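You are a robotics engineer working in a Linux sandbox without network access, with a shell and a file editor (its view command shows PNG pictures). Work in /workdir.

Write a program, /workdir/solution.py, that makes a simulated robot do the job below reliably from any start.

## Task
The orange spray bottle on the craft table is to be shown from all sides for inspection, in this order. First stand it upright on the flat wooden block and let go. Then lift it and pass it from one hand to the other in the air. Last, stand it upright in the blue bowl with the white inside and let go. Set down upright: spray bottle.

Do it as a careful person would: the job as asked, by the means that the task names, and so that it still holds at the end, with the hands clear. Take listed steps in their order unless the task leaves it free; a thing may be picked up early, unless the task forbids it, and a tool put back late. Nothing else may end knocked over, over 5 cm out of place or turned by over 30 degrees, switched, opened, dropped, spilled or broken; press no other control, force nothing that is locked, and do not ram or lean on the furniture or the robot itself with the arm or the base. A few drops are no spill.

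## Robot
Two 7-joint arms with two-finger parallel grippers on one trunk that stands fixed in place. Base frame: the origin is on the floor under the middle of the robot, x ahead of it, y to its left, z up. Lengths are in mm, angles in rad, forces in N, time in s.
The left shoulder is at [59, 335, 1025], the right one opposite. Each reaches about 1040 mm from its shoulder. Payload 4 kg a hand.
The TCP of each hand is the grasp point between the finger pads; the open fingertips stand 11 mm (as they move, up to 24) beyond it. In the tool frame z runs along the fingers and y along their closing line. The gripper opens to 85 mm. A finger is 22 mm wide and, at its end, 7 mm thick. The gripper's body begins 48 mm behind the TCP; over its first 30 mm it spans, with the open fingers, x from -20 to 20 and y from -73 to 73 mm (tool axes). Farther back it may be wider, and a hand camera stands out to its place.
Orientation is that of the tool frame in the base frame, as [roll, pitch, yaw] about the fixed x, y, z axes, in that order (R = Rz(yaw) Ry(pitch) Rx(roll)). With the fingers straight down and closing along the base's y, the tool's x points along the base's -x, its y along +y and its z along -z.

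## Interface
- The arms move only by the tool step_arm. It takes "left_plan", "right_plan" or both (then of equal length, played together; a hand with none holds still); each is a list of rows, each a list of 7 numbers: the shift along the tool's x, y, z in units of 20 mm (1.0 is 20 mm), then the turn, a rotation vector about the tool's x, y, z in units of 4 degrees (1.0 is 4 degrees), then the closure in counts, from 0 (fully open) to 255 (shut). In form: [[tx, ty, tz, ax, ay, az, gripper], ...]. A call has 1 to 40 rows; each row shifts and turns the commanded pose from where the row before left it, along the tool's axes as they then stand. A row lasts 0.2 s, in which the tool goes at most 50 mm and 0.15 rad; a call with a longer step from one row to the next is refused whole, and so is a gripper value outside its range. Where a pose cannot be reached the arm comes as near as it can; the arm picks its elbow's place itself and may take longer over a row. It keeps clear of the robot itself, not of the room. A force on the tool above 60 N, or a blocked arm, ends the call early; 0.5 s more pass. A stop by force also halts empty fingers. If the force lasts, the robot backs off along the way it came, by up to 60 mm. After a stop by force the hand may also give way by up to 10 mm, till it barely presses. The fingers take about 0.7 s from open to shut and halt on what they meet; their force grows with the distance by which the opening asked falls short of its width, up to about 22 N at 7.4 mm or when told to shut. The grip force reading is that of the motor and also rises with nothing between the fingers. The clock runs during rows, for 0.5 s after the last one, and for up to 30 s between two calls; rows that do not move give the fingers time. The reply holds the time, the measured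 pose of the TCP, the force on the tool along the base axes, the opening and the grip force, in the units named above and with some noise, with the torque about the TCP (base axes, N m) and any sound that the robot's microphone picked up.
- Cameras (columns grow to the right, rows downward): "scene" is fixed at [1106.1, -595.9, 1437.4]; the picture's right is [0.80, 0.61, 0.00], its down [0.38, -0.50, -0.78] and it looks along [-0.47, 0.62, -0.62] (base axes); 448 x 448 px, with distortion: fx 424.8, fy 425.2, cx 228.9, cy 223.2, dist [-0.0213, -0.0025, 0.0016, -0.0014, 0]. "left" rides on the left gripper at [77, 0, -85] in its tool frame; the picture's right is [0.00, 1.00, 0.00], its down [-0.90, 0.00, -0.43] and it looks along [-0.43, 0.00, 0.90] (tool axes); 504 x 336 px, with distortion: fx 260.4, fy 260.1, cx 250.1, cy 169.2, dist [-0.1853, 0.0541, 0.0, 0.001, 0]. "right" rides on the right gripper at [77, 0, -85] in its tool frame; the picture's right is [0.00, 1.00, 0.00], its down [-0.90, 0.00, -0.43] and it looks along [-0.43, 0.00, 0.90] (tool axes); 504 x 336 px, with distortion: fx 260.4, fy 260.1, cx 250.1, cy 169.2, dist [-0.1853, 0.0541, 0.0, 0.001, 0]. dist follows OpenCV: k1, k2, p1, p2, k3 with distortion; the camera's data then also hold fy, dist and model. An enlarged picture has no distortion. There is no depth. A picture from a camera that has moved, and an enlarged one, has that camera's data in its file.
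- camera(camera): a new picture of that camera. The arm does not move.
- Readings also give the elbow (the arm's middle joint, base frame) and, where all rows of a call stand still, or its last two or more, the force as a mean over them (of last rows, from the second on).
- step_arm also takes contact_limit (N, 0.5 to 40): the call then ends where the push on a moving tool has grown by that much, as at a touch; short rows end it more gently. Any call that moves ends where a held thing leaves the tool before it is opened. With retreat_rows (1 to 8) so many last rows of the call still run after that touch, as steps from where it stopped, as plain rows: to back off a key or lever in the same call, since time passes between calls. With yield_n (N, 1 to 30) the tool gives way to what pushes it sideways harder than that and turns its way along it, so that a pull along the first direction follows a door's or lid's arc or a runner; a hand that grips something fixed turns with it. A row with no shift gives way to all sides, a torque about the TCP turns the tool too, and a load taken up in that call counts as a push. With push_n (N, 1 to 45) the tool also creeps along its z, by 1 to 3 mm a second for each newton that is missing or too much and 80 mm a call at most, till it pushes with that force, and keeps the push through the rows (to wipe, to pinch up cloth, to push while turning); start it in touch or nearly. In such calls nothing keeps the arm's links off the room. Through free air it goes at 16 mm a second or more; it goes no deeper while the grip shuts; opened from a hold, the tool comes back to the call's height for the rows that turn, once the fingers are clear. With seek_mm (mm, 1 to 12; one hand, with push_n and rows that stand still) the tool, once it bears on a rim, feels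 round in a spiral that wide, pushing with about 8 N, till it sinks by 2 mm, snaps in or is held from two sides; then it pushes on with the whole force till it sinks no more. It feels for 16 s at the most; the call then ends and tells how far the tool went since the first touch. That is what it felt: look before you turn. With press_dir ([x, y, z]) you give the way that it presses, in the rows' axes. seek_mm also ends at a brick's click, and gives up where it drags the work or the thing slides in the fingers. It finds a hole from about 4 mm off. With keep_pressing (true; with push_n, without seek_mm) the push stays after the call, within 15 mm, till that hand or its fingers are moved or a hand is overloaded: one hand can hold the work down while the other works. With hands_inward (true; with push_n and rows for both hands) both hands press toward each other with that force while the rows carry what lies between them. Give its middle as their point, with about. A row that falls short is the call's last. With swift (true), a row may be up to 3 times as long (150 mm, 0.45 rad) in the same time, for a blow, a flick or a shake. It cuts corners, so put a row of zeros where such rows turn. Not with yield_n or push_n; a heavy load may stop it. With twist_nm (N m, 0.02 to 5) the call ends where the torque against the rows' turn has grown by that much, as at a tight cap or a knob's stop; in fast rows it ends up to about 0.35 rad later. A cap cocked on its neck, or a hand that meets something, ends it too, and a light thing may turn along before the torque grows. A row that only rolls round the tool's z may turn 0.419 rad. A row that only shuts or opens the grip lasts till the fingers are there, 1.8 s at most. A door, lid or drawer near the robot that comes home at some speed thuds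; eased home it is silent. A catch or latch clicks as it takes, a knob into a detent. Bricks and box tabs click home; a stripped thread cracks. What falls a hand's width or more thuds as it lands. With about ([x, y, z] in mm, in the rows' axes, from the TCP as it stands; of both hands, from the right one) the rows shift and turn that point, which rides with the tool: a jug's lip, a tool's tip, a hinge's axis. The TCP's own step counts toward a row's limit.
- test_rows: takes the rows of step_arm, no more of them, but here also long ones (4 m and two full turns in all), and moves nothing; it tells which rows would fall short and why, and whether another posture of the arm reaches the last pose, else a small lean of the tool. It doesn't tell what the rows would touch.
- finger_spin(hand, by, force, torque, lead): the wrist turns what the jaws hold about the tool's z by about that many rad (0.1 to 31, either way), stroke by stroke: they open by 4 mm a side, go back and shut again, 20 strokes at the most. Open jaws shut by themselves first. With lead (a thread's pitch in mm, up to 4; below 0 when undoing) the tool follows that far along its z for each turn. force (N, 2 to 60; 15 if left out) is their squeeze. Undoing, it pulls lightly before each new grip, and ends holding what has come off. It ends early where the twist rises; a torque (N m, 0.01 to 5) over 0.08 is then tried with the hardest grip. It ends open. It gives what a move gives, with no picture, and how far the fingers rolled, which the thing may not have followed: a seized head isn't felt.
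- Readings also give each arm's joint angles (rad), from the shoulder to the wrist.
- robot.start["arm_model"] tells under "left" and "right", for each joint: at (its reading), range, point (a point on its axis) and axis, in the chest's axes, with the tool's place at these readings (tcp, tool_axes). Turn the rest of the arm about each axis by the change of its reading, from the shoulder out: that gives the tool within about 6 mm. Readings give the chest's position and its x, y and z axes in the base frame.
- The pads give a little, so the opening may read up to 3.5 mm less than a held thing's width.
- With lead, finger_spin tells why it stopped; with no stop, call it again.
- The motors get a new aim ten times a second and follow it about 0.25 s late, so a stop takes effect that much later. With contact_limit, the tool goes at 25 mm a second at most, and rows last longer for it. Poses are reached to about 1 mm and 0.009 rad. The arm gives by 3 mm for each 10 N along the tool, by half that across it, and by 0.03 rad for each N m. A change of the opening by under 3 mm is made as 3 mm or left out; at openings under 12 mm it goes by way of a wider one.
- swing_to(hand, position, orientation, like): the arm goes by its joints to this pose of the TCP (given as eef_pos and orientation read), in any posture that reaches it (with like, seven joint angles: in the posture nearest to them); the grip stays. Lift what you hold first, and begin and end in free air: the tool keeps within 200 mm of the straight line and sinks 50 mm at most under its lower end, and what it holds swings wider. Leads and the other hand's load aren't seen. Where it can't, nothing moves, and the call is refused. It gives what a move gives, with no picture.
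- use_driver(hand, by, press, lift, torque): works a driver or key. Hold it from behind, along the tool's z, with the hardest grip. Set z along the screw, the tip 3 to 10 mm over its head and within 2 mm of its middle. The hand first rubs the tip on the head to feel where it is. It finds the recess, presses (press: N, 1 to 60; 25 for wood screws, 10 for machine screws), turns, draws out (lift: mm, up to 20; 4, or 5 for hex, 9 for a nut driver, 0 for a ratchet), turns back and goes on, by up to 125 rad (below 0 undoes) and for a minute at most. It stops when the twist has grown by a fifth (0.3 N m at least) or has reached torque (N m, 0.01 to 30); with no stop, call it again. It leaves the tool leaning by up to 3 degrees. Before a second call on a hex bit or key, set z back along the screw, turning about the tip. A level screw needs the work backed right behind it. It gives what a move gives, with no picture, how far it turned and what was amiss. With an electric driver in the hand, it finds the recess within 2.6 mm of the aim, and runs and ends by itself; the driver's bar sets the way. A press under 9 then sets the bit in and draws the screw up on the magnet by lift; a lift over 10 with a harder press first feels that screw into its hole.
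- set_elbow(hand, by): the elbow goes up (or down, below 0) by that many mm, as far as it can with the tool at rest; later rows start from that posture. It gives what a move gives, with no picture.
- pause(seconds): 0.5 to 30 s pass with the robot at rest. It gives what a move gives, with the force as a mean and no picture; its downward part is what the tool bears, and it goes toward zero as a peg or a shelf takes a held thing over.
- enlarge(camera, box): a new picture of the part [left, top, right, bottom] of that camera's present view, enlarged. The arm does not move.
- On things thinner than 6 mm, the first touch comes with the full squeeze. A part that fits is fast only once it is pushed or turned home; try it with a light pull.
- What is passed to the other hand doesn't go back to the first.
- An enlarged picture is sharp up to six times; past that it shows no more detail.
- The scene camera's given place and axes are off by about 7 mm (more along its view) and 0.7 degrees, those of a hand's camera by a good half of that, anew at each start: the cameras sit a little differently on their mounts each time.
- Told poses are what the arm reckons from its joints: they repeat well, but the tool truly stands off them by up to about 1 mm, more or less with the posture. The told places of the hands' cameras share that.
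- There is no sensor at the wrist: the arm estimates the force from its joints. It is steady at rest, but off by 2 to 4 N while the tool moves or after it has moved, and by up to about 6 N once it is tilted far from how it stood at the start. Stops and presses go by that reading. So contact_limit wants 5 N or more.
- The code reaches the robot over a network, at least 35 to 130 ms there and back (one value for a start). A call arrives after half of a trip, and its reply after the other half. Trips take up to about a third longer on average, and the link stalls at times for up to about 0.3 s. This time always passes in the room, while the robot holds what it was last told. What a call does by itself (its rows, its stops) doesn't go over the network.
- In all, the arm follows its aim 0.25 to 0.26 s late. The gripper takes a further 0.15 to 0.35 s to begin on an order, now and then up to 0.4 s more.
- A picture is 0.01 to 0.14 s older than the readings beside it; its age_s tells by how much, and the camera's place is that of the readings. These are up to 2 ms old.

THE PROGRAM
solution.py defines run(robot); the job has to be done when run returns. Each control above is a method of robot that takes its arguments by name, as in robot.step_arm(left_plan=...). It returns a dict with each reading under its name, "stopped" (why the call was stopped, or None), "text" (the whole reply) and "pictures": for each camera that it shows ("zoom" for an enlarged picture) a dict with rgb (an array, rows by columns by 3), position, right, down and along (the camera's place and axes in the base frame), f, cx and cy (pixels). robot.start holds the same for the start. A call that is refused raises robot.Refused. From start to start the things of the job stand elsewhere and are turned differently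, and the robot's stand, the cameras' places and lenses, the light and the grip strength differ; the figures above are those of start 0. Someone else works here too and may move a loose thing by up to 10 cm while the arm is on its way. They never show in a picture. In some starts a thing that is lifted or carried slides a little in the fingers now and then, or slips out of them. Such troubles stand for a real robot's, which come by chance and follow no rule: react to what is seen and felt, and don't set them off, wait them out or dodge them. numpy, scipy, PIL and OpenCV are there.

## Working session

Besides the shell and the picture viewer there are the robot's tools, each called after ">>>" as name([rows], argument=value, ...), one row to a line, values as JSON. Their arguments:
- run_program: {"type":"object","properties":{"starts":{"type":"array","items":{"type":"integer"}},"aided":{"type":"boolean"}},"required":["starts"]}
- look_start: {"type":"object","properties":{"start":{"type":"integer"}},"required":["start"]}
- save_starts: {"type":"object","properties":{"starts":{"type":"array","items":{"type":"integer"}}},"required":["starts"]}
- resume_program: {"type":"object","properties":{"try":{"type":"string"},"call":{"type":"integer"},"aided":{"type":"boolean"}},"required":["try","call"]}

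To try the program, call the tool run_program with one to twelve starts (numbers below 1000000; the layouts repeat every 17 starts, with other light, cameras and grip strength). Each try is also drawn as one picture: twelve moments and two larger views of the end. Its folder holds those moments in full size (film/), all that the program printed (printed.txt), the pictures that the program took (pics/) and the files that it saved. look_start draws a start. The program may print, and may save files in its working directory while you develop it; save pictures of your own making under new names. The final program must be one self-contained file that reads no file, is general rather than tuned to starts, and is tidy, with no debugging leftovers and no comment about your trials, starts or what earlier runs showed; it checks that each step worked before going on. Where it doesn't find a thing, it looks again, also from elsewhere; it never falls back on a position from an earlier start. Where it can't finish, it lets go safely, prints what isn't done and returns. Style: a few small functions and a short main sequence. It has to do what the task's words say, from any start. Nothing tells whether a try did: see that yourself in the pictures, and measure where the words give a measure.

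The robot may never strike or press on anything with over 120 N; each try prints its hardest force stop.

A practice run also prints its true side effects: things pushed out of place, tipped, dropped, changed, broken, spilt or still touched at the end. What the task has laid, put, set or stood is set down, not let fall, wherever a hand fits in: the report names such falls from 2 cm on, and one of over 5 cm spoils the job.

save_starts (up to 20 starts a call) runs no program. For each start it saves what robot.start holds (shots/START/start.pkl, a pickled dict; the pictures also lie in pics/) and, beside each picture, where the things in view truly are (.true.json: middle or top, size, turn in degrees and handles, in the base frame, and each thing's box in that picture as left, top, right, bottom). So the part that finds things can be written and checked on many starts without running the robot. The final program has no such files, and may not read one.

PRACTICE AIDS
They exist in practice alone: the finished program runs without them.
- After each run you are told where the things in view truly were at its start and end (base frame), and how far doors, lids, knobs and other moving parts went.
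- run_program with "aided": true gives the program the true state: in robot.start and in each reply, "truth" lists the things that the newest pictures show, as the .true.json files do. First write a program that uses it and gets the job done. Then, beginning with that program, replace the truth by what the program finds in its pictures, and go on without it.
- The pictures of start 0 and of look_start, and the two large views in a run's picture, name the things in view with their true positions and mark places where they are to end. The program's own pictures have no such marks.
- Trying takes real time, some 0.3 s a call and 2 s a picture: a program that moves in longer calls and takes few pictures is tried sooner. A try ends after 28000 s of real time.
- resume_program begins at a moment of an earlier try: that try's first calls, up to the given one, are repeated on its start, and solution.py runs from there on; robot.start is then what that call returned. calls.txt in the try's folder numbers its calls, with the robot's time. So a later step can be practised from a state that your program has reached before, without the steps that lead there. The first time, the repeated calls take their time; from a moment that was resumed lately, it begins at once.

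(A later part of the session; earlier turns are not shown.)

View /tmp/a.png

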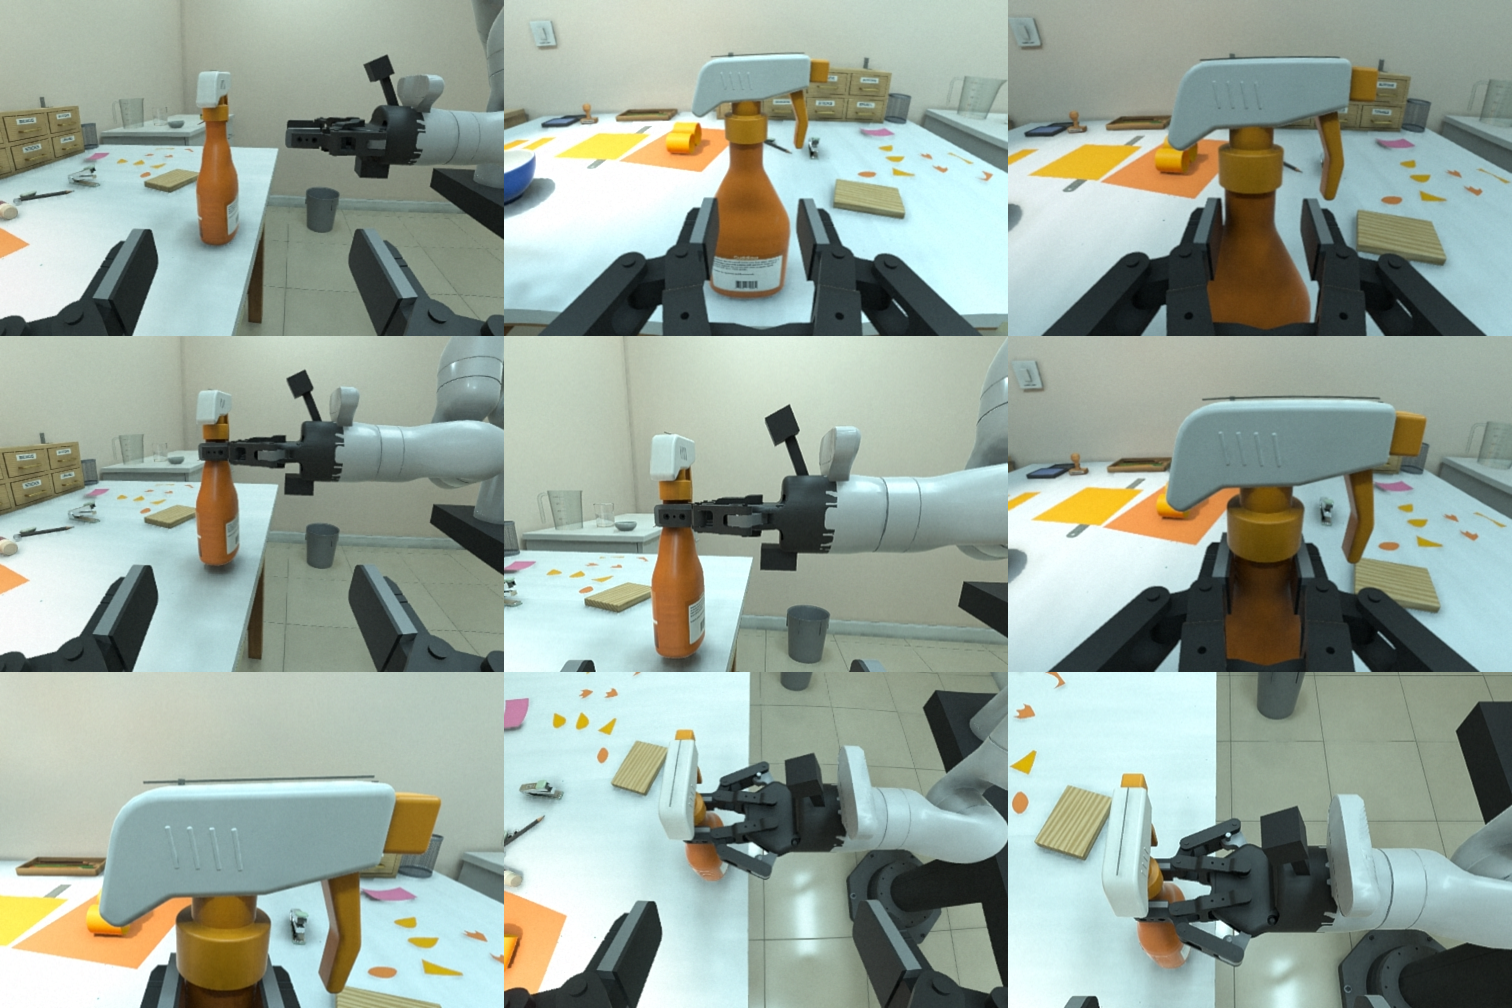

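```bash
cd /workdir; cat > dev/aided.py <<'E'
import pickle, time
import numpy as np, cv2
from scipy.spatial.transform import Rotation as Rot
TABLE=760.
SH={'left':np.array([59,335,1025.]),'right':np.array([59,-335,1025.])}
def T(p=(0,0,0),rv=(0,0,0)):
    M=np.eye(4); M[:3,:3]=cv2.Rodrigues(np.array(rv,float))[0]; M[:3,3]=p; return M
def Z(p,deg): return T(p,(0,0,np.radians(deg)))
def aim(p,az,pitch=0): return Z(p,az)@T(rv=(0,np.radians(90+pitch),0))@Z((0,0,0),180)
inv=np.linalg.inv
def up(M,d): return T((0,0,d))@M
def back(M,d): return M@T((0,0,-d))
def head(v): return np.degrees(np.arctan2(v[1],v[0]))
def wrap(a): return (a+180)%360-180
def neck(az): return back(aim((0,0,150.5),az),5)
def body(az): return back(aim((0,0,52),az,12),6)
def strain(h,M):
    w=back(M,309)[:3,3]-SH[h]; d=np.linalg.norm(w)
    bend=abs(wrap(head(M[:3,2])-head(w)))
    if not 330<d<722 or bend>100: return np.inf
    return (bend/70)**2+max(0,d-680)/40
class A:
    def __init__(s,robot): s.robot=robot; s.r=robot.start; s.g={'left':0,'right':0}; s.shots=[]; s.tr={}; s.note(s.r)
    def note(s,r):
        for t in r.get('truth',[]):
            if t['name'] in('small spray bottle','wooden base','cereal bowl','small spray bottle trigger'): s.tr[t['name']]=t
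    def tool(s,h):
        M=T(s.r[h+'_eef_pos']); M[:3,:3]=Rot.from_euler('xyz',s.r[h+'_orientation']).as_matrix(); return M
    def log(s,tag,h):
        s.note(s.r); b=s.tr['small spray bottle']
        print(tag,h[0],s.r['t'],np.round(s.r[h+'_eef_pos']),'op',s.r[h+'_opening'],'gf',s.r[h+'_grip_force'],'F',s.r[h+'_contact_force'],'B',b['centre'],b['yaw'],b['tilt'],'rel',np.round(inv(s.tool(h))@[*b['centre'],1])[:3],s.r['stopped'] or '',[l for l in s.r['text'].split('\n') if not l.startswith(('t:','left','right','chest','stopped'))] or '')
    def go(s,h,M,step=30,turn=.1,tag='go',**k):
        A0=s.tool(h); rv=Rot.from_matrix(A0[:3,:3].T@M[:3,:3]).as_rotvec(); d=M[:3,3]-A0[:3,3]
        n=int(min(40,max(1,np.ceil(np.linalg.norm(d)/step),np.ceil(np.linalg.norm(rv)/turn))))
        rr=[[*map(float,(A0@T(rv=rv*i/n))[:3,:3].T@d/n/20),*map(float,np.degrees(rv)/n/4),s.g[h]] for i in range(n)]
        s.r=s.robot.step_arm(**{h+'_plan':rr},**k); s.log(tag+' e%.1f'%np.linalg.norm(s.tool(h)[:3,3]-M[:3,3]),h)
    def grip(s,h,w):
        s.g[h]=int(255-3*w); s.r=s.robot.step_arm(**{h+'_plan':[[0,0,0,0,0,0,s.g[h]]]*2}); s.log('grip',h)
    def swing(s,h,M):
        k=dict(hand=h,position=M[:3,3].tolist(),orientation=Rot.from_matrix(M[:3,:3]).as_euler('xyz').tolist())
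        try: s.r=s.robot.swing_to(like=[0,.1,0,2.2,0,-.5,0],**k)
        except s.robot.Refused as e: print('REFUSED',e); s.r=s.robot.swing_to(**k)
        print('swing',s.r['t'],s.r[h+'_joint angles'])
    def snap(s,c,tag,at=None,rad=130):
        r=s.robot.camera(camera=c); s.note(r); P=r['pictures'][c]
        if at is not None:
            v=np.array(at)-P['position']; z=v@P['along']; u=np.array([v@P['right'],v@P['down']])/z; r2=min(u@u,1.5); u=u*(1+P['dist'][0]*r2+P['dist'][1]*r2*r2)*P['f']+[P['cx'],P['cy']]; q=rad*P['f']/z
            H,W=P['rgb'].shape[:2]; box=np.clip([*(u-q),*(u+q)],0,[W,H,W,H]).astype(int).tolist()
            try: r=s.robot.enlarge(camera=c,box=box); s.note(r); P=r['pictures']['zoom']
            except s.robot.Refused as e: print('zoom refused',e); return
        s.shots.append(dict(tag=tag,cam=c,pic=dict(P),truth=dict(s.tr),tool={h:s.tool(h) for h in SH},opening={h:s.r[h+'_opening'] for h in SH}))
    def bottle(s):
        b=s.tr['small spray bottle']; return Z([*b['centre'][:2],b['centre'][2]-112.4],b['yaw']+180)@T((-9.5,0,0))
HOME={'right':aim((560,-230,1120),8,30),'left':aim((560,270,1120),-4,30)}
def job(a):
    for h in HOME: a.swing(h,HOME[h])
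    for c in ('left','right','scene'): a.snap(c,'home')
    for c in ('left','right','scene'): a.snap(c,'homez',a.tr['small spray bottle']['centre'])
    for it in range(3):
        B=a.bottle(); K=np.array(a.tr['wooden base']['centre']); K[2]=774
        opts=[]
        for h in SH:
            for az in [*range(-90,91,10),180]:
                G=neck(az); c=strain(h,B@G)+strain(h,back(B@G,90))*.01+(h=='left')*2+(az==180)*.3
                for yaw in range(0,360,10):
                    for side in (0,180): opts.append((c+strain(h,Z(K,yaw)@G)+strain('right',Z(K,yaw)@body(side))+.01*strain('right',back(Z(K,yaw)@body(side),90)),h,az,yaw,side))
        c,h,az,yaw,side=min(opts); print('plan',min(opts)); G=neck(az)
        a.grip(h,43)
        a.go(h,up(back(B@G,100),140)); a.go(h,back(B@G,100)); a.snap(h,'pre')
        if np.linalg.norm(a.bottle()[:3,3]-B[:3,3])<4: break
        print('MOVED'); a.go(h,up(a.tool(h),140))
    o='left' if h=='right' else 'right'
    a.go(h,B@G,step=12); a.grip(h,0); a.go(h,up(B@G,40),step=10,tag='lift'); a.snap(h,'held')
    a.go(h,up(Z(K,yaw)@G,26),step=20,tag='carry')
    for c in (o,'scene'): a.snap(c,'overblock',K+[0,0,90],170)
    K2=np.array(a.tr['wooden base']['centre']); K2[2]=774
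    if np.linalg.norm(K2-K)>3: print('MOVED block'); K=K2; a.go(h,up(Z(K,yaw)@G,26),step=20)
    a.go(h,up(Z(K,yaw)@G,-1),step=3,tag='down'); a.grip(h,43); a.go(h,back(a.tool(h),100),step=12)
    if h=='left': a.go(h,up(a.tool(h),140)); a.go(h,HOME[h])
    h='right'; a.snap('scene','onblock',K+[0,0,90],170); B=a.bottle(); G=body(side)
    if a.tr['small spray bottle']['tilt']>20: return
    a.go(h,up(a.tool(h),140)); a.grip(h,85); a.go(h,up(back(B@G,110),200)); a.go(h,back(B@G,110)); a.snap(h,'prebody')
    B=a.bottle(); a.go(h,back(B@G,80)); a.go(h,B@G,step=12); a.grip(h,0); a.go(h,up(B@G,86),step=15,tag='lift')
    Hd=Z((800,-30,860),45-side); a.go(h,Hd@G,step=20,tag='carry')
    az=-85 if side==0 else 70; G2=neck(az)
    a.grip('left',43); a.go('left',back(Hd@G2,110))
    a.snap('left','hand'); a.snap('right','hand'); a.snap('scene','hand',Hd[:3,3]+[0,0,110],170)
    if a.tr['small spray bottle']['tilt']>20: return
    B=a.bottle(); a.go('left',back(B@G2,70)); a.go('left',B@G2,step=12); a.grip('left',0); a.snap('scene','both',Hd[:3,3]+[0,0,110],170); a.grip('right',85); a.go('right',back(a.tool('right'),110),step=15); a.go('right',HOME['right'])
    h='left'; a.snap(h,'held'); W=np.array(a.tr['cereal bowl']['centre']); W[2]=768
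    yaw=head(W-SH[h])-az
    a.go(h,up(Z(W,yaw)@G2,92),step=20,tag='carry')
    azr=head(W-SH['right'])+15; a.go('right',back(aim(W+[0,0,190],azr,15),260))
    a.snap('right','overbowl',W+[0,0,110],170); a.snap('scene','overbowl',W+[0,0,130],190)
    W2=np.array(a.tr['cereal bowl']['centre']); W2[2]=768
    if np.linalg.norm(W2-W)>3: print('MOVED bowl'); W=W2; a.go(h,up(Z(W,yaw)@G2,92),step=20)
    a.go(h,up(Z(W,yaw)@G2,20),step=12); a.go(h,up(Z(W,yaw)@G2,-6),step=2,contact_limit=6,tag='down'); a.grip(h,43); a.go(h,back(a.tool(h),100),step=12)
    a.snap('left','end'); a.snap('right','end'); a.snap('scene','end',W+[0,0,100],170); a.go(h,HOME[h])
def run(robot):
    a=A(robot); t=time.time()
    try: job(a)
    finally: pickle.dump(a.shots,open('shots.pkl','wb')); print('real',time.time()-t); print(' '*3000)
E
cp dev/aided.py solution.py
```

```text
(no output)
```

>>> run_program(starts=[0,5,7,11], aided=true)

```text
start 0: the program ran to its end; ended at 91 s after 69 calls; force stops 0; side effects: none; picture: runs/006_start0/film.png
truly, at the start (base frame, mm): small spray bottle middle [844.0, -73.0, 872.0], turned 149.0 degrees; wooden base middle [818.0, -239.0, 767.0], turned -123.0 degrees; cereal bowl middle [851.0, 284.0, 794.0], turned 163.0 degrees
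truly, at the end (base frame, mm): small spray bottle middle [853.0, 290.0, 883.0], turned -101.0 degrees; wooden base middle [818.0, -239.0, 767.0], turned -123.0 degrees; cereal bowl middle [851.0, 284.0, 794.0], turned 164.0 degrees; small spray bottle trigger middle [859.0, 319.0, 952.0], turned to -0.0 degrees (shut 0.0, open 20.0)
truly, parts that move: small spray bottle trigger turns from 0 (shut) to 20 (open) degrees: -0 at the start, -0 to -0 on the way, -0 at the end; pupil of eye two turns from 0 (shut) to 360 (open) degrees: 0 at the start, 0 to 0 on the way, 0 at the end; stapler top turns from -9 (shut) to -140 (open) degrees: -8.8 at the start, -8.8 to -8.8 on the way, -8.8 at the end; staple magazine turns from -7 (shut) to 2 (open) degrees: -6.6 at the start, -6.6 to -6.6 on the way, -6.6 at the end

start 5: the program ran to its end; ended at 100 s after 69 calls; force stops 0; side effects: none; picture: runs/006_start5/film.png
truly, at the start (base frame, mm): small spray bottle middle [899.0, 58.0, 872.0], turned 13.0 degrees; wooden base middle [801.0, -283.0, 767.0], turned -126.0 degrees; cereal bowl middle [878.0, 373.0, 794.0], turned 32.0 degrees
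truly, at the end (base frame, mm): small spray bottle middle [881.0, 365.0, 883.0], turned 113.0 degrees; wooden base middle [801.0, -283.0, 767.0], turned -126.0 degrees; cereal bowl middle [878.0, 373.0, 794.0], turned 32.0 degrees; small spray bottle trigger middle [893.0, 337.0, 951.0], turned to -0.0 degrees (shut 0.0, open 20.0); small paper ring middle [1091.0, 133.0, 781.0], its own corners [[1097.0, 105.0, 762.0], [1084.0, 107.0, 760.0], [1089.0, 161.0, 760.0], [1102.0, 160.0, 762.0]], 34% lying open
truly, parts that move: small spray bottle trigger turns from 0 (shut) to 20 (open) degrees: -0 at the start, -0 to -0 on the way, -0 at the end; stapler top turns from -9 (shut) to -140 (open) degrees: -8.8 at the start, -8.8 to -8.8 on the way, -8.8 at the end; staple magazine turns from -7 (shut) to 2 (open) degrees: -6.6 at the start, -6.6 to -6.6 on the way, -6.6 at the end

start 7: the program ran to its end; ended at 85 s after 69 calls; force stops 0; side effects: none; picture: runs/006_start7/film.png
truly, at the start (base frame, mm): small spray bottle middle [794.0, 108.0, 872.0], turned 13.0 degrees; wooden base middle [736.0, -8.0, 767.0], turned -161.0 degrees; cereal bowl middle [697.0, 312.0, 794.0], turned 16.0 degrees; small spray bottle trigger middle [764.0, 101.0, 940.0], turned to -0.0 degrees (shut 0.0, open 20.0)
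truly, at the end (base frame, mm): small spray bottle middle [700.0, 306.0, 883.0], turned 112.0 degrees; wooden base middle [736.0, -8.0, 767.0], turned -161.0 degrees; cereal bowl middle [697.0, 312.0, 794.0], turned 16.0 degrees; small spray bottle trigger middle [710.0, 280.0, 952.0], turned to -0.0 degrees (shut 0.0, open 20.0)
truly, parts that move: small spray bottle trigger turns from 0 (shut) to 20 (open) degrees: -0 at the start, -0 to -0 on the way, -0 at the end; stapler top turns from -9 (shut) to -140 (open) degrees: -8.8 at the start, -8.8 to -8.8 on the way, -8.8 at the end; staple magazine turns from -7 (shut) to 2 (open) degrees: -6.6 at the start, -6.6 to -6.6 on the way, -6.6 at the end

start 11: the program ran to its end; ended at 93 s after 69 calls; force stops 0; side effects: none; picture: runs/006_start11/film.png
truly, at the start (base frame, mm): small spray bottle middle [920.0, 3.0, 872.0], turned -92.0 degrees; wooden base middle [887.0, -142.0, 767.0], turned -43.0 degrees; cereal bowl middle [749.0, 84.0, 794.0], turned -79.0 degrees
truly, at the end (base frame, mm): small spray bottle middle [753.0, 91.0, 883.0], turned -119.0 degrees; wooden base middle [887.0, -142.0, 767.0], turned -43.0 degrees; cereal bowl middle [749.0, 84.0, 794.0], turned -79.0 degrees; small spray bottle trigger middle [768.0, 118.0, 951.0], turned to -0.0 degrees (shut 0.0, open 20.0)
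truly, parts that move: small spray bottle trigger turns from 0 (shut) to 20 (open) degrees: -0 at the start, -0 to -0 on the way, -0 at the end; stapler top turns from -9 (shut) to -140 (open) degrees: -8.8 at the start, -8.8 to -8.8 on the way, -8.8 at the end; staple magazine turns from -7 (shut) to 2 (open) degrees: -6.6 at the start, -6.6 to -6.6 on the way, -6.6 at the end
```

```bash
cd /workdir/runs; sed 's/\.0\b//g' 006_start5/printed.txt | cut -c1-170; grep -h 'plan\|MOVED\|REFUS\|real\|stopped' 006_*/printed.txt | cut -c1-330; tail -qn 3 006*/printed.txt | grep go | cut -c1-140
```

```text
swing 6 [-0.529, -0.044, -0.74, 2.18, -0.726, -0.07, 0.663]
swing 13.4 [-0.545, -0.066, -0.661, 2.194, -0.408, -0.049, 0.353]
plan (np.float64(0.38536816357341686), 'right', 180, 180, 180)
grip r 16.5 [ 560. -230. 1120.] op 42.9 gf 0 F [-1.1, 1.2, 1.3] B [899, 58, 872] 13 0 rel [ -27. -237.  450.]  
go e1.1 r 20 [ 807.   36. 1050.] op 42.9 gf 0.1 F [-2.6, 0.8, 1.3] B [899, 58, 872] 13 0 rel [-178.   -1.   95.]  
go e1.3 r 21.6 [806.  37. 911.] op 42.9 gf 0.1 F [-1.7, 1.7, 2.7] B [899, 58, 872] 13 0 rel [-39.   0.  96.]  
go e1.3 r 24.3 [902.  58. 910.] op 42.9 gf 0.1 F [-3.9, 0, 0.6] B [899, 58, 872] 13 0 rel [-38.  -0.  -3.]  
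grip r 26.2 [903.  59. 910.] op 27.9 gf 35.1 F [-2.8, 0.9, 2.7] B [899, 57, 872] 13 0 rel [-38.   1.  -4.]  
lift e11.8 r 27.6 [903.  58. 938.] op 27.9 gf 34.5 F [-2.9, -1.1, -6.4] B [899, 57, 901] 13 1 rel [-37.   0.  -4.]  
carry e8 r 31.9 [ 797. -283.  958.] op 27.9 gf 34.8 F [-1.9, 1, -4.8] B [793, -283, 921] 0 1 rel [-37.  -0.  -4.]  
down e0.7 r 35.4 [ 796. -283.  924.] op 27.9 gf 34.9 F [-2.7, -0.4, -0.6] B [792, -283, 886] 0 0 rel [-38.   0.  -4.]  
grip r 36.8 [ 796. -283.  924.] op 43.1 gf 0 F [-2.2, 0.8, 2.2] B [792, -282, 886] 0 0 rel [-38.  -1.  -4.]  
go e0.5 r 39.2 [ 696. -283.  924.] op 43.1 gf 0.1 F [-2.2, -0.3, 1.7] B [792, -282, 886] 0 0 rel [-38.  -1.  96.]  
go e0.5 r 41.1 [ 695. -283. 1064.] op 43.1 gf 0.1 F [-3.5, 1.4, 1.4] B [792, -282, 886] 0 0 rel [-178.   -1.   96.]  
grip r 42.7 [ 695. -283. 1064.] op 84.7 gf 0.1 F [-3.4, 1.5, 0.7] B [792, -282, 886] 0 0 rel [-178.   -1.   96.]  
go e0.6 r 43.9 [ 688. -282. 1050.] op 84.7 gf 0 F [-0.9, 0.5, 2.2] B [792, -282, 886] 0 0 rel [-139.    1.  136.]  
go e1.2 r 45.9 [ 689. -282.  849.] op 84.7 gf 0.1 F [-3.4, 1.6, 2.3] B [792, -282, 886] 0 0 rel [58. -0. 93.]  
go e1 r 46.8 [ 716. -282.  844.] op 84.7 gf 0.1 F [-2.3, 1.8, 0.4] B [792, -282, 886] 0 0 rel [57.  0. 65.]  
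go e0.6 r 48.8 [ 796. -282.  827.] op 84.7 gf 0 F [-3.8, 0.6, 1.8] B [792, -282, 886] 0 0 rel [ 57.  -0. -16.]  
grip r 50.9 [ 796. -282.  827.] op 50.8 gf 33.8 F [-3.3, 1.5, 1.6] B [792, -283, 886] 0 0 rel [ 57.   0. -17.]  
lift e0.2 r 52.7 [ 796. -282.  913.] op 50.8 gf 33.1 F [-3.2, 0.5, -5.8] B [792, -282, 972] 0 0 rel [ 57.  -0. -16.]  
carry e1.1 r 56 [795. -34. 912.] op 50.8 gf 33.5 F [-1.3, -1, -5.1] B [792, -37, 972] 45 0 rel [ 57.   0. -16.]  
grip l 57.6 [ 560.  270. 1120.] op 43.1 gf 0.2 F [2, -0.1, 0.1] B [792, -37, 972] 45 0 rel [ -0. 290. 292.]  
go e1.7 l 61.4 [ 752.   74. 1012.] op 43.1 gf 0 F [0.4, 2.6, -0.5] B [792, -37, 971] 45 0 rel [-41.  10. 117.]  
go e0.5 l 62.9 [ 767.   38. 1009.] op 43.1 gf 0.1 F [1.9, 1.5, -0.5] B [792, -37, 972] 45 0 rel [-37.   9.  78.]  
go e1 l 65.4 [ 796.  -25. 1010.] op 43.1 gf 0 F [1.3, 2.5, 0.2] B [792, -37, 971] 45 0 rel [-39.   9.   9.]  
grip l 67.8 [ 797.  -25. 1009.] op 27.9 gf 34.7 F [0, 2.4, 2.2] B [792, -37, 971] 45 0 rel [-38.   9.   9.]  
grip r 69.6 [795. -34. 913.] op 85.1 gf 0.1 F [-1.5, -1.3, 1.9] B [792, -37, 969] 45 0 rel [ 54.   0. -16.]  
go e0.6 r 71.8 [ 719. -110.  936.] op 85.1 gf 0.1 F [-0.8, 0, 1.2] B [792, -37, 969] 45 0 rel [54. -0. 94.]  
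go e1 r 74.7 [ 561. -230. 1120.] op 85.1 gf 0 F [-1.8, 0.9, -0.3] B [792, -37, 969] 45 0 rel [  -3. -156.  298.]  
carry e0.9 l 80.4 [ 873.  373. 1011.] op 27.9 gf 35.2 F [2.6, 2.4, 1] B [882, 365, 973] 113 0 rel [-38.   8.   8.]  
go e1.6 r 84.8 [ 737.  164. 1026.] op 85.1 gf 0.1 F [-2.6, -0.9, 0.3] B [882, 365, 972] 113 0 rel [ 12.   6. 253.]  
go e1.1 l 87.2 [872. 372. 939.] op 27.9 gf 34.6 F [2.4, 2.9, 1.1] B [881, 364, 900] 113 0 rel [-39.   9.   8.]  
down e9.5 l 91 [873. 373. 922.] op 27.9 gf 34.9 F [2.1, 1.7, 1.9] B [882, 365, 883] 113 0 rel [-39.   8.   8.] stopped in row 14 (left hand): the force on the tool change
grip l 93.4 [873. 372. 920.] op 43.1 gf 0 F [3.1, 1.9, 1.9] B [881, 365, 883] 113 0 rel [-37.   7.   8.]  
go e1.3 l 95.8 [773. 368. 921.] op 43.1 gf 0.1 F [3, 0.9, 2] B [881, 365, 883] 113 0 rel [-37.   9. 108.]  
go e1.5 l 99.5 [ 559.  271. 1119.] op 43.1 gf 0.1 F [2.5, 1.2, 0.4] B [881, 365, 883] 113 0 rel [ -49. -118.  390.]  
real 122.5940580368042
                                                                                                                                                                          
plan (np.float64(0.462808019708159), 'right', 30, 350, 0)
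down e9.9 l 83.8 [846. 284. 922.] op 27.7 gf 21.4 F [-0.7, -0.4, -0.7] B [853.0, 292.0, 883.0] -101.0 0 rel [-39.  -8.   6.] stopped in row 13 (left hand): the force on the tool changed by as much as was asked; the commanded pose now lies on the row's line, as far along as the tool got 
real 124.96548867225647
plan (np.float64(0.7229762429742604), 'right', -40, 30, 0)
down e10.5 l 85.2 [743.  86. 923.] op 27.6 gf 35.0 F [-1.2, -3.3, -1.9] B [753.0, 91.0, 883.0] -119.0 0 rel [-40.  -8.   7.] stopped in row 14 (left hand): the force on the tool changed by as much as was asked; the commanded pose now lies on the row's line, as far along as the tool got 
real 120.59697842597961
plan (np.float64(0.38536816357341686), 'right', 180, 180, 180)
down e9.5 l 91.0 [873. 373. 922.] op 27.9 gf 34.9 F [2.1, 1.7, 1.9] B [882.0, 365.0, 883.0] 113.0 0 rel [-39.   8.   8.] stopped in row 14 (left hand): the force on the tool changed by as much as was asked; the commanded pose now lies on the row's line, as far along as the tool got 
real 122.5940580368042
plan (np.float64(0.47783257686344455), 'right', 180, 210, 180)
down e10.8 l 79.2 [692. 312. 923.] op 27.5 gf 36.7 F [0.6, -1.2, -1.7] B [699.0, 303.0, 883.0] 112.0 0 rel [-40.   9.   7.] stopped in row 11 (left hand): the force on the tool changed by as much as was asked; the commanded pose now lies on the row's line, as far along as the tool got 
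real 110.60571479797363
go e1.3 l 91.4 [ 559.  270. 1120.] op 43.1 gf 0.1 F [1.6, -0.1, 2.1] B [853.0, 290.0, 883.0] -101.0 1 rel [-59. -41. 371.]  
go e0.4 l 92.8 [ 560.  270. 1120.] op 42.8 gf 0.1 F [-0.9, -3.6, -1.8] B [753.0, 91.0, 883.0] -119.0 0 rel [-103.  164.  296.]  
go e1.5 l 99.5 [ 559.  271. 1119.] op 43.1 gf 0.1 F [2.5, 1.2, 0.4] B [881.0, 365.0, 883.0] 113.0 0 rel [ -49. -118.  390.]  
go e193.1 l 84.9 [591. 313. 934.] op 42.9 gf 0.1 F [1.5, -2.7, 0.5] B [700.0, 306.0, 883.0] 112.0 2 rel [-48.   3. 111.]  
```

View /workdir/runs/006_start0/film.png

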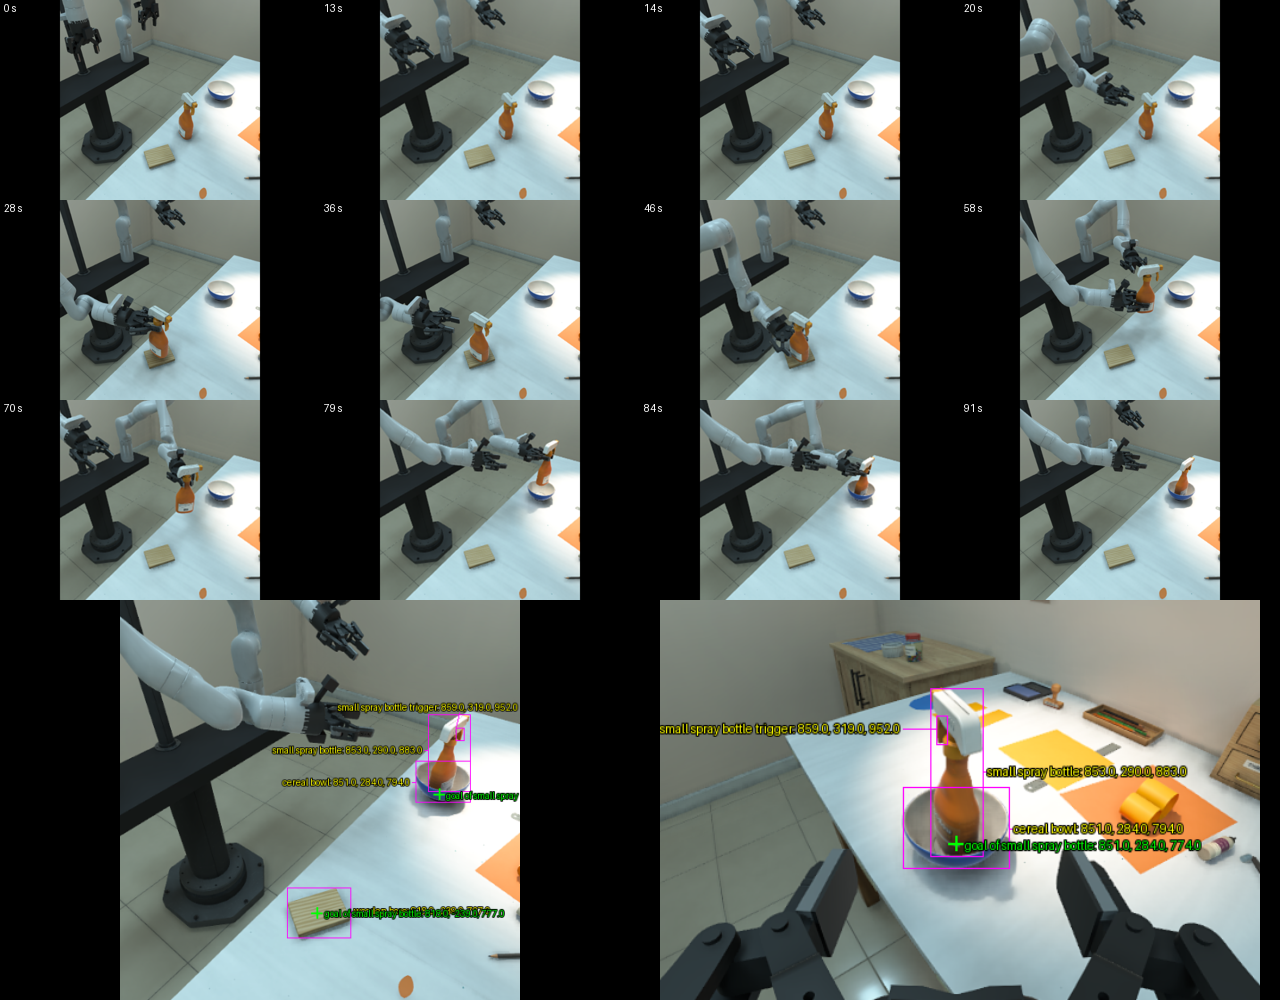

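>>> run_program(starts=[1,2,3,4,6,8,9,10,12,13,14,15], aided=true)

```text
start 1: the program ran to its end; ended at 95 s after 69 calls; force stops 0; side effects: none; picture: runs/007_start1/film.png
truly, at the start (base frame, mm): small spray bottle middle [769.0, 133.0, 872.0], turned 69.0 degrees; wooden base middle [907.0, -108.0, 767.0], turned 131.0 degrees; cereal bowl middle [803.0, 299.0, 794.0], turned 91.0 degrees
truly, at the end (base frame, mm): small spray bottle middle [808.0, 291.0, 883.0], turned 107.0 degrees; wooden base middle [907.0, -108.0, 767.0], turned 131.0 degrees; cereal bowl middle [803.0, 299.0, 794.0], turned 91.0 degrees; small spray bottle trigger middle [819.0, 262.0, 951.0], turned to -0.0 degrees (shut 0.0, open 20.0)
truly, parts that move: small spray bottle trigger turns from 0 (shut) to 20 (open) degrees: -0 at the start, -0 to -0 on the way, -0 at the end; stapler top turns from -9 (shut) to -140 (open) degrees: -8.8 at the start, -8.8 to -8.8 on the way, -8.8 at the end; staple magazine turns from -7 (shut) to 2 (open) degrees: -6.6 at the start, -6.6 to -6.6 on the way, -6.6 at the end

start 2: the program ran to its end; ended at 65 s after 45 calls; force stops 0; side effects: spray tipped; spray is still touched; spray trigger is still touched; picture: runs/007_start2/film.png
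truly, at the start (base frame, mm): small spray bottle middle [749.0, 2.0, 872.0], turned -39.0 degrees; wooden base middle [913.0, 35.0, 767.0], turned -33.0 degrees; cereal bowl middle [771.0, 325.0, 794.0], turned -142.0 degrees
truly, at the end (base frame, mm): small spray bottle middle [758.0, -72.0, 886.0], turned 50.0 degrees; wooden base middle [913.0, 35.0, 767.0], turned -33.0 degrees; cereal bowl middle [771.0, 325.0, 794.0], turned -142.0 degrees; small spray bottle trigger middle [772.0, -61.0, 958.0], turned to -0.0 degrees (shut 0.0, open 20.0); paper beak middle [985.0, -215.0, 761.0], its own corners [[974.0, -201.0, 761.0], [981.0, -232.0, 761.0], [996.0, -229.0, 761.0], [989.0, -198.0, 761.0]], 100% lying open; stapler top middle [1094.0, -174.0, 795.0], turned to -8.8 degrees (shut -9.0, open -140.0); paper tail middle [990.0, -300.0, 761.0], its own corners [[982.0, -271.0, 761.0], [977.0, -319.0, 762.0], [984.0, -322.0, 762.0], [1018.0, -288.0, 761.0]], 100% lying open; pencil middle [1129.0, -37.0, 764.0], turned 128.0 degrees; staple magazine middle [1108.0, -176.0, 775.0], turned to -6.6 degrees (shut -7.0, open 2.0); stapler middle [1103.0, -175.0, 769.0], turned 172.0 degrees; glue bottle middle [1136.0, 51.0, 772.0], turned -107.0 degrees; small paper ring middle [1091.0, 184.0, 781.0], its own corners [[1097.0, 156.0, 762.0], [1084.0, 157.0, 760.0], [1089.0, 211.0, 760.0], [1102.0, 210.0, 762.0]], 34% lying open; clear cap middle [1162.0, 6.0, 766.0], turned -110.0 degrees; eraser middle [1168.0, -26.0, 767.0], turned -116.0 degrees; glue nozzle middle [1177.0, 39.0, 772.0], turned -107.0 degrees; paper wing middle [1070.0, -325.0, 761.0], its own corners [[1049.0, -310.0, 761.0], [1078.0, -352.0, 762.0], [1081.0, -351.0, 762.0], [1077.0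, -300.0, 761.0]], 100% lying open
truly, parts that move: small spray bottle trigger turns from 0 (shut) to 20 (open) degrees: -0 at the start, -0 to -0 on the way, -0 at the end; stapler top turns from -9 (shut) to -140 (open) degrees: -8.8 at the start, -8.8 to -8.8 on the way, -8.8 at the end; staple magazine turns from -7 (shut) to 2 (open) degrees: -6.6 at the start, -6.6 to -6.6 on the way, -6.6 at the end

start 3: the program ran to its end; ended at 87 s after 69 calls; force stops 0; side effects: none; picture: runs/007_start3/film.png
truly, at the start (base frame, mm): small spray bottle middle [756.0, -135.0, 872.0], turned -154.0 degrees; wooden base middle [756.0, -275.0, 767.0], turned 43.0 degrees; cereal bowl middle [829.0, 120.0, 794.0], turned -10.0 degrees; small spray bottle trigger middle [783.0, -122.0, 940.0], turned to -0.0 degrees (shut 0.0, open 20.0)
truly, at the end (base frame, mm): small spray bottle middle [830.0, 129.0, 883.0], turned -111.0 degrees; wooden base middle [756.0, -275.0, 767.0], turned 43.0 degrees; cereal bowl middle [829.0, 120.0, 794.0], turned -10.0 degrees; small spray bottle trigger middle [839.0, 158.0, 951.0], turned to -0.0 degrees (shut 0.0, open 20.0); paper beak middle [935.0, -215.0, 761.0], its own corners [[924.0, -201.0, 761.0], [931.0, -232.0, 761.0], [946.0, -229.0, 761.0], [939.0, -198.0, 761.0]], 100% lying open
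truly, parts that move: small spray bottle trigger turns from 0 (shut) to 20 (open) degrees: -0 at the start, -0 to -0 on the way, -0 at the end; stapler top turns from -9 (shut) to -140 (open) degrees: -8.8 at the start, -8.8 to -8.8 on the way, -8.8 at the end; staple magazine turns from -7 (shut) to 2 (open) degrees: -6.6 at the start, -6.6 to -6.6 on the way, -6.6 at the end

start 4: the program ran to its end; ended at 96 s after 69 calls; force stops 0; side effects: none; picture: runs/007_start4/film.png
truly, at the start (base frame, mm): small spray bottle middle [805.0, 65.0, 872.0], turned 36.0 degrees; wooden base middle [919.0, -153.0, 767.0], turned 131.0 degrees; cereal bowl middle [925.0, 509.0, 794.0], turned 35.0 degrees; small spray bottle trigger middle [780.0, 47.0, 940.0], turned to -0.0 degrees (shut 0.0, open 20.0)
truly, at the end (base frame, mm): small spray bottle middle [926.0, 500.0, 883.0], turned 122.0 degrees; wooden base middle [919.0, -153.0, 767.0], turned 131.0 degrees; cereal bowl middle [925.0, 509.0, 794.0], turned 35.0 degrees; small spray bottle trigger middle [940.0, 473.0, 951.0], turned to -0.0 degrees (shut 0.0, open 20.0); small paper ring middle [1141.0, 183.0, 781.0], its own corners [[1147.0, 155.0, 762.0], [1134.0, 157.0, 760.0], [1139.0, 211.0, 760.0], [1152.0, 210.0, 762.0]], 34% lying open
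truly, parts that move: small spray bottle trigger turns from 0 (shut) to 20 (open) degrees: -0 at the start, -0 to -0 on the way, -0 at the end; stapler top turns from -9 (shut) to -140 (open) degrees: -8.8 at the start, -8.8 to -8.8 on the way, -8.8 at the end; staple magazine turns from -7 (shut) to 2 (open) degrees: -6.6 at the start, -6.6 to -6.6 on the way, -6.6 at the end

start 6: the program ran to its end; ended at 88 s after 69 calls; force stops 0; side effects: none; picture: runs/007_start6/film.png
truly, at the start (base frame, mm): small spray bottle middle [715.0, 101.0, 872.0], turned -87.0 degrees; wooden base middle [793.0, -81.0, 767.0], turned -4.0 degrees; cereal bowl middle [784.0, 352.0, 794.0], turned 28.0 degrees
truly, at the end (base frame, mm): small spray bottle middle [784.0, 360.0, 883.0], turned -94.0 degrees; wooden base middle [793.0, -81.0, 767.0], turned -4.0 degrees; cereal bowl middle [784.0, 352.0, 794.0], turned 28.0 degrees; small spray bottle trigger middle [786.0, 390.0, 951.0], turned to -0.0 degrees (shut 0.0, open 20.0)
truly, parts that move: small spray bottle trigger turns from 0 (shut) to 20 (open) degrees: -0 at the start, -0 to -0 on the way, -0 at the end; stapler top turns from -9 (shut) to -140 (open) degrees: -8.8 at the start, -8.8 to -8.8 on the way, -8.8 at the end; staple magazine turns from -7 (shut) to 2 (open) degrees: -6.6 at the start, -6.6 to -6.6 on the way, -6.6 at the end

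start 8: the program ran to its end; ended at 89 s after 69 calls; force stops 0; side effects: none; picture: runs/007_start8/film.png
truly, at the start (base frame, mm): small spray bottle middle [882.0, 35.0, 872.0], turned 180.0 degrees; wooden base middle [744.0, -233.0, 767.0], turned -9.0 degrees; cereal bowl middle [841.0, 268.0, 794.0], turned -99.0 degrees
truly, at the end (base frame, mm): small spray bottle middle [842.0, 276.0, 883.0], turned -100.0 degrees; wooden base middle [744.0, -233.0, 767.0], turned -9.0 degrees; cereal bowl middle [841.0, 268.0, 794.0], turned -99.0 degrees; small spray bottle trigger middle [848.0, 306.0, 951.0], turned to -0.0 degrees (shut 0.0, open 20.0)
truly, parts that move: small spray bottle trigger turns from 0 (shut) to 20 (open) degrees: -0 at the start, -0 to -0 on the way, -0 at the end; stapler top turns from -9 (shut) to -140 (open) degrees: -8.8 at the start, -8.8 to -8.8 on the way, -8.8 at the end; staple magazine turns from -7 (shut) to 2 (open) degrees: -6.6 at the start, -6.6 to -6.6 on the way, -6.6 at the end

start 9: the program ran to its end; ended at 103 s after 69 calls; force stops 0; side effects: none; picture: runs/007_start9/film.png
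truly, at the start (base frame, mm): small spray bottle middle [724.0, 12.0, 872.0], turned 90.0 degrees; wooden base middle [886.0, -175.0, 767.0], turned 72.0 degrees; cereal bowl middle [869.0, 473.0, 794.0], turned 70.0 degrees; small spray bottle trigger middle [724.0, -18.0, 940.0], turned to -0.0 degrees (shut 0.0, open 20.0)
truly, at the end (base frame, mm): small spray bottle middle [874.0, 469.0, 883.0], turned 120.0 degrees; wooden base middle [886.0, -175.0, 767.0], turned 72.0 degrees; cereal bowl middle [869.0, 473.0, 794.0], turned 70.0 degrees; small spray bottle trigger middle [888.0, 446.0, 952.0], turned to -0.0 degrees (shut 0.0, open 20.0); small paper ring middle [1091.0, 183.0, 781.0], its own corners [[1097.0, 155.0, 762.0], [1084.0, 157.0, 760.0], [1089.0, 211.0, 760.0], [1102.0, 210.0, 762.0]], 34% lying open
truly, parts that move: small spray bottle trigger turns from 0 (shut) to 20 (open) degrees: -0 at the start, -0 to -0 on the way, -0 at the end; stapler top turns from -9 (shut) to -140 (open) degrees: -8.8 at the start, -8.8 to -8.8 on the way, -8.8 at the end; staple magazine turns from -7 (shut) to 2 (open) degrees: -6.6 at the start, -6.6 to -6.6 on the way, -6.6 at the end

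start 10: the program ran to its end; ended at 97 s after 69 calls; force stops 0; side effects: none; picture: runs/007_start10/film.png
truly, at the start (base frame, mm): small spray bottle middle [845.0, 92.0, 872.0], turned 136.0 degrees; wooden base middle [765.0, -297.0, 767.0], turned -111.0 degrees; cereal bowl middle [706.0, 411.0, 794.0], turned 86.0 degrees
truly, at the end (base frame, mm): small spray bottle middle [703.0, 419.0, 883.0], turned -89.0 degrees; wooden base middle [765.0, -297.0, 767.0], turned -111.0 degrees; cereal bowl middle [706.0, 411.0, 794.0], turned 86.0 degrees; small spray bottle trigger middle [701.0, 450.0, 951.0], turned to -0.0 degrees (shut 0.0, open 20.0)
truly, parts that move: small spray bottle trigger turns from 0 (shut) to 20 (open) degrees: -0 at the start, -0 to -0 on the way, -0 at the end; stapler top turns from -9 (shut) to -140 (open) degrees: -8.8 at the start, -8.8 to -8.8 on the way, -8.8 at the end; staple magazine turns from -7 (shut) to 2 (open) degrees: -6.6 at the start, -6.6 to -6.6 on the way, -6.6 at the end

start 12: the program ran to its end; ended at 97 s after 69 calls; force stops 0; side effects: none; picture: runs/007_start12/film.png
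truly, at the start (base frame, mm): small spray bottle middle [856.0, 78.0, 872.0], turned -39.0 degrees; wooden base middle [721.0, -173.0, 767.0], turned -102.0 degrees; cereal bowl middle [774.0, 380.0, 794.0], turned 121.0 degrees
truly, at the end (base frame, mm): small spray bottle middle [774.0, 388.0, 883.0], turned -95.0 degrees; wooden base middle [721.0, -173.0, 767.0], turned -102.0 degrees; cereal bowl middle [774.0, 380.0, 794.0], turned 121.0 degrees; small spray bottle trigger middle [776.0, 419.0, 951.0], turned to -0.0 degrees (shut 0.0, open 20.0)
truly, parts that move: small spray bottle trigger turns from 0 (shut) to 20 (open) degrees: -0 at the start, -0 to -0 on the way, -0 at the end; stapler top turns from -9 (shut) to -140 (open) degrees: -8.8 at the start, -8.8 to -8.8 on the way, -8.8 at the end; staple magazine turns from -7 (shut) to 2 (open) degrees: -6.6 at the start, -6.6 to -6.6 on the way, -6.6 at the end; pupil of eye one turns from 0 (shut) to 360 (open) degrees: -0.2 at the start, -0.2 to -0.2 on the way, -0.2 at the end

start 13: the program ran to its end; ended at 105 s after 69 calls; force stops 0; side effects: none; picture: runs/007_start13/film.png
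truly, at the start (base frame, mm): small spray bottle middle [758.0, -181.0, 872.0], turned -111.0 degrees; wooden base middle [722.0, -318.0, 767.0], turned -88.0 degrees; cereal bowl middle [869.0, 248.0, 794.0], turned -7.0 degrees; small spray bottle trigger middle [769.0, -153.0, 940.0], turned to -0.0 degrees (shut 0.0, open 20.0)
truly, at the end (base frame, mm): small spray bottle middle [787.0, -167.0, 872.0], turned 141.0 degrees; wooden base middle [722.0, -318.0, 767.0], turned -88.0 degrees; cereal bowl middle [869.0, 248.0, 794.0], turned -7.0 degrees; small spray bottle trigger middle [811.0, -187.0, 940.0], turned to -0.0 degrees (shut 0.0, open 20.0)
truly, parts that move: small spray bottle trigger turns from 0 (shut) to 20 (open) degrees: -0 at the start, -0 to -0 on the way, -0 at the end; stapler top turns from -9 (shut) to -140 (open) degrees: -8.8 at the start, -8.8 to -8.8 on the way, -8.8 at the end; staple magazine turns from -7 (shut) to 2 (open) degrees: -6.6 at the start, -6.6 to -6.6 on the way, -6.6 at the end

start 14: the program ran to its end; ended at 93 s after 69 calls; force stops 0; side effects: none; picture: runs/007_start14/film.png
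truly, at the start (base frame, mm): small spray bottle middle [888.0, -94.0, 872.0], turned -31.0 degrees; wooden base middle [723.0, -267.0, 767.0], turned 97.0 degrees; cereal bowl middle [755.0, 72.0, 794.0], turned 38.0 degrees
truly, at the end (base frame, mm): small spray bottle middle [761.0, 63.0, 883.0], turned 90.0 degrees; wooden base middle [723.0, -267.0, 767.0], turned 97.0 degrees; cereal bowl middle [755.0, 72.0, 794.0], turned 38.0 degrees; small spray bottle trigger middle [765.0, 32.0, 950.0], turned to -0.0 degrees (shut 0.0, open 20.0)
truly, parts that move: small spray bottle trigger turns from 0 (shut) to 20 (open) degrees: -0 at the start, -0 to -0 on the way, -0 at the end; stapler top turns from -9 (shut) to -140 (open) degrees: -8.8 at the start, -8.8 to -8.8 on the way, -8.8 at the end; staple magazine turns from -7 (shut) to 2 (open) degrees: -6.6 at the start, -6.6 to -6.6 on the way, -6.6 at the end

start 15: the program ran to its end; ended at 95 s after 69 calls; force stops 0; side effects: spray tipped; spray on the floor; bowl was pushed out of place; spray was dropped, not set down; small spray bottle was let fall 98 cm into its place; picture: runs/007_start15/film.png
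truly, at the start (base frame, mm): small spray bottle middle [778.0, 55.0, 872.0], turned -16.0 degrees; wooden base middle [826.0, -262.0, 767.0], turned 88.0 degrees; cereal bowl middle [853.0, 228.0, 794.0], turned -54.0 degrees; small spray bottle trigger middle [748.0, 63.0, 940.0], turned to -0.0 degrees (shut 0.0, open 20.0)
truly, at the end (base frame, mm): small spray bottle middle [579.0, 273.0, 1056.0], turned 85.0 degrees; wooden base middle [826.0, -262.0, 767.0], turned 88.0 degrees; cereal bowl middle [748.0, 264.0, 794.0], turned -52.0 degrees; small spray bottle trigger middle [571.0, 228.0, 1114.0], turned to -0.0 degrees (shut 0.0, open 20.0)
truly, parts that move: small spray bottle trigger turns from 0 (shut) to 20 (open) degrees: -0 at the start, -0 to -0 on the way, -0 at the end; stapler top turns from -9 (shut) to -140 (open) degrees: -8.8 at the start, -8.8 to -8.8 on the way, -8.8 at the end; staple magazine turns from -7 (shut) to 2 (open) degrees: -6.6 at the start, -6.6 to -6.6 on the way, -6.6 at the end; pupil of eye two turns from 0 (shut) to 360 (open) degrees: 0 at the start, 0 to 0 on the way, 0 at the end
```

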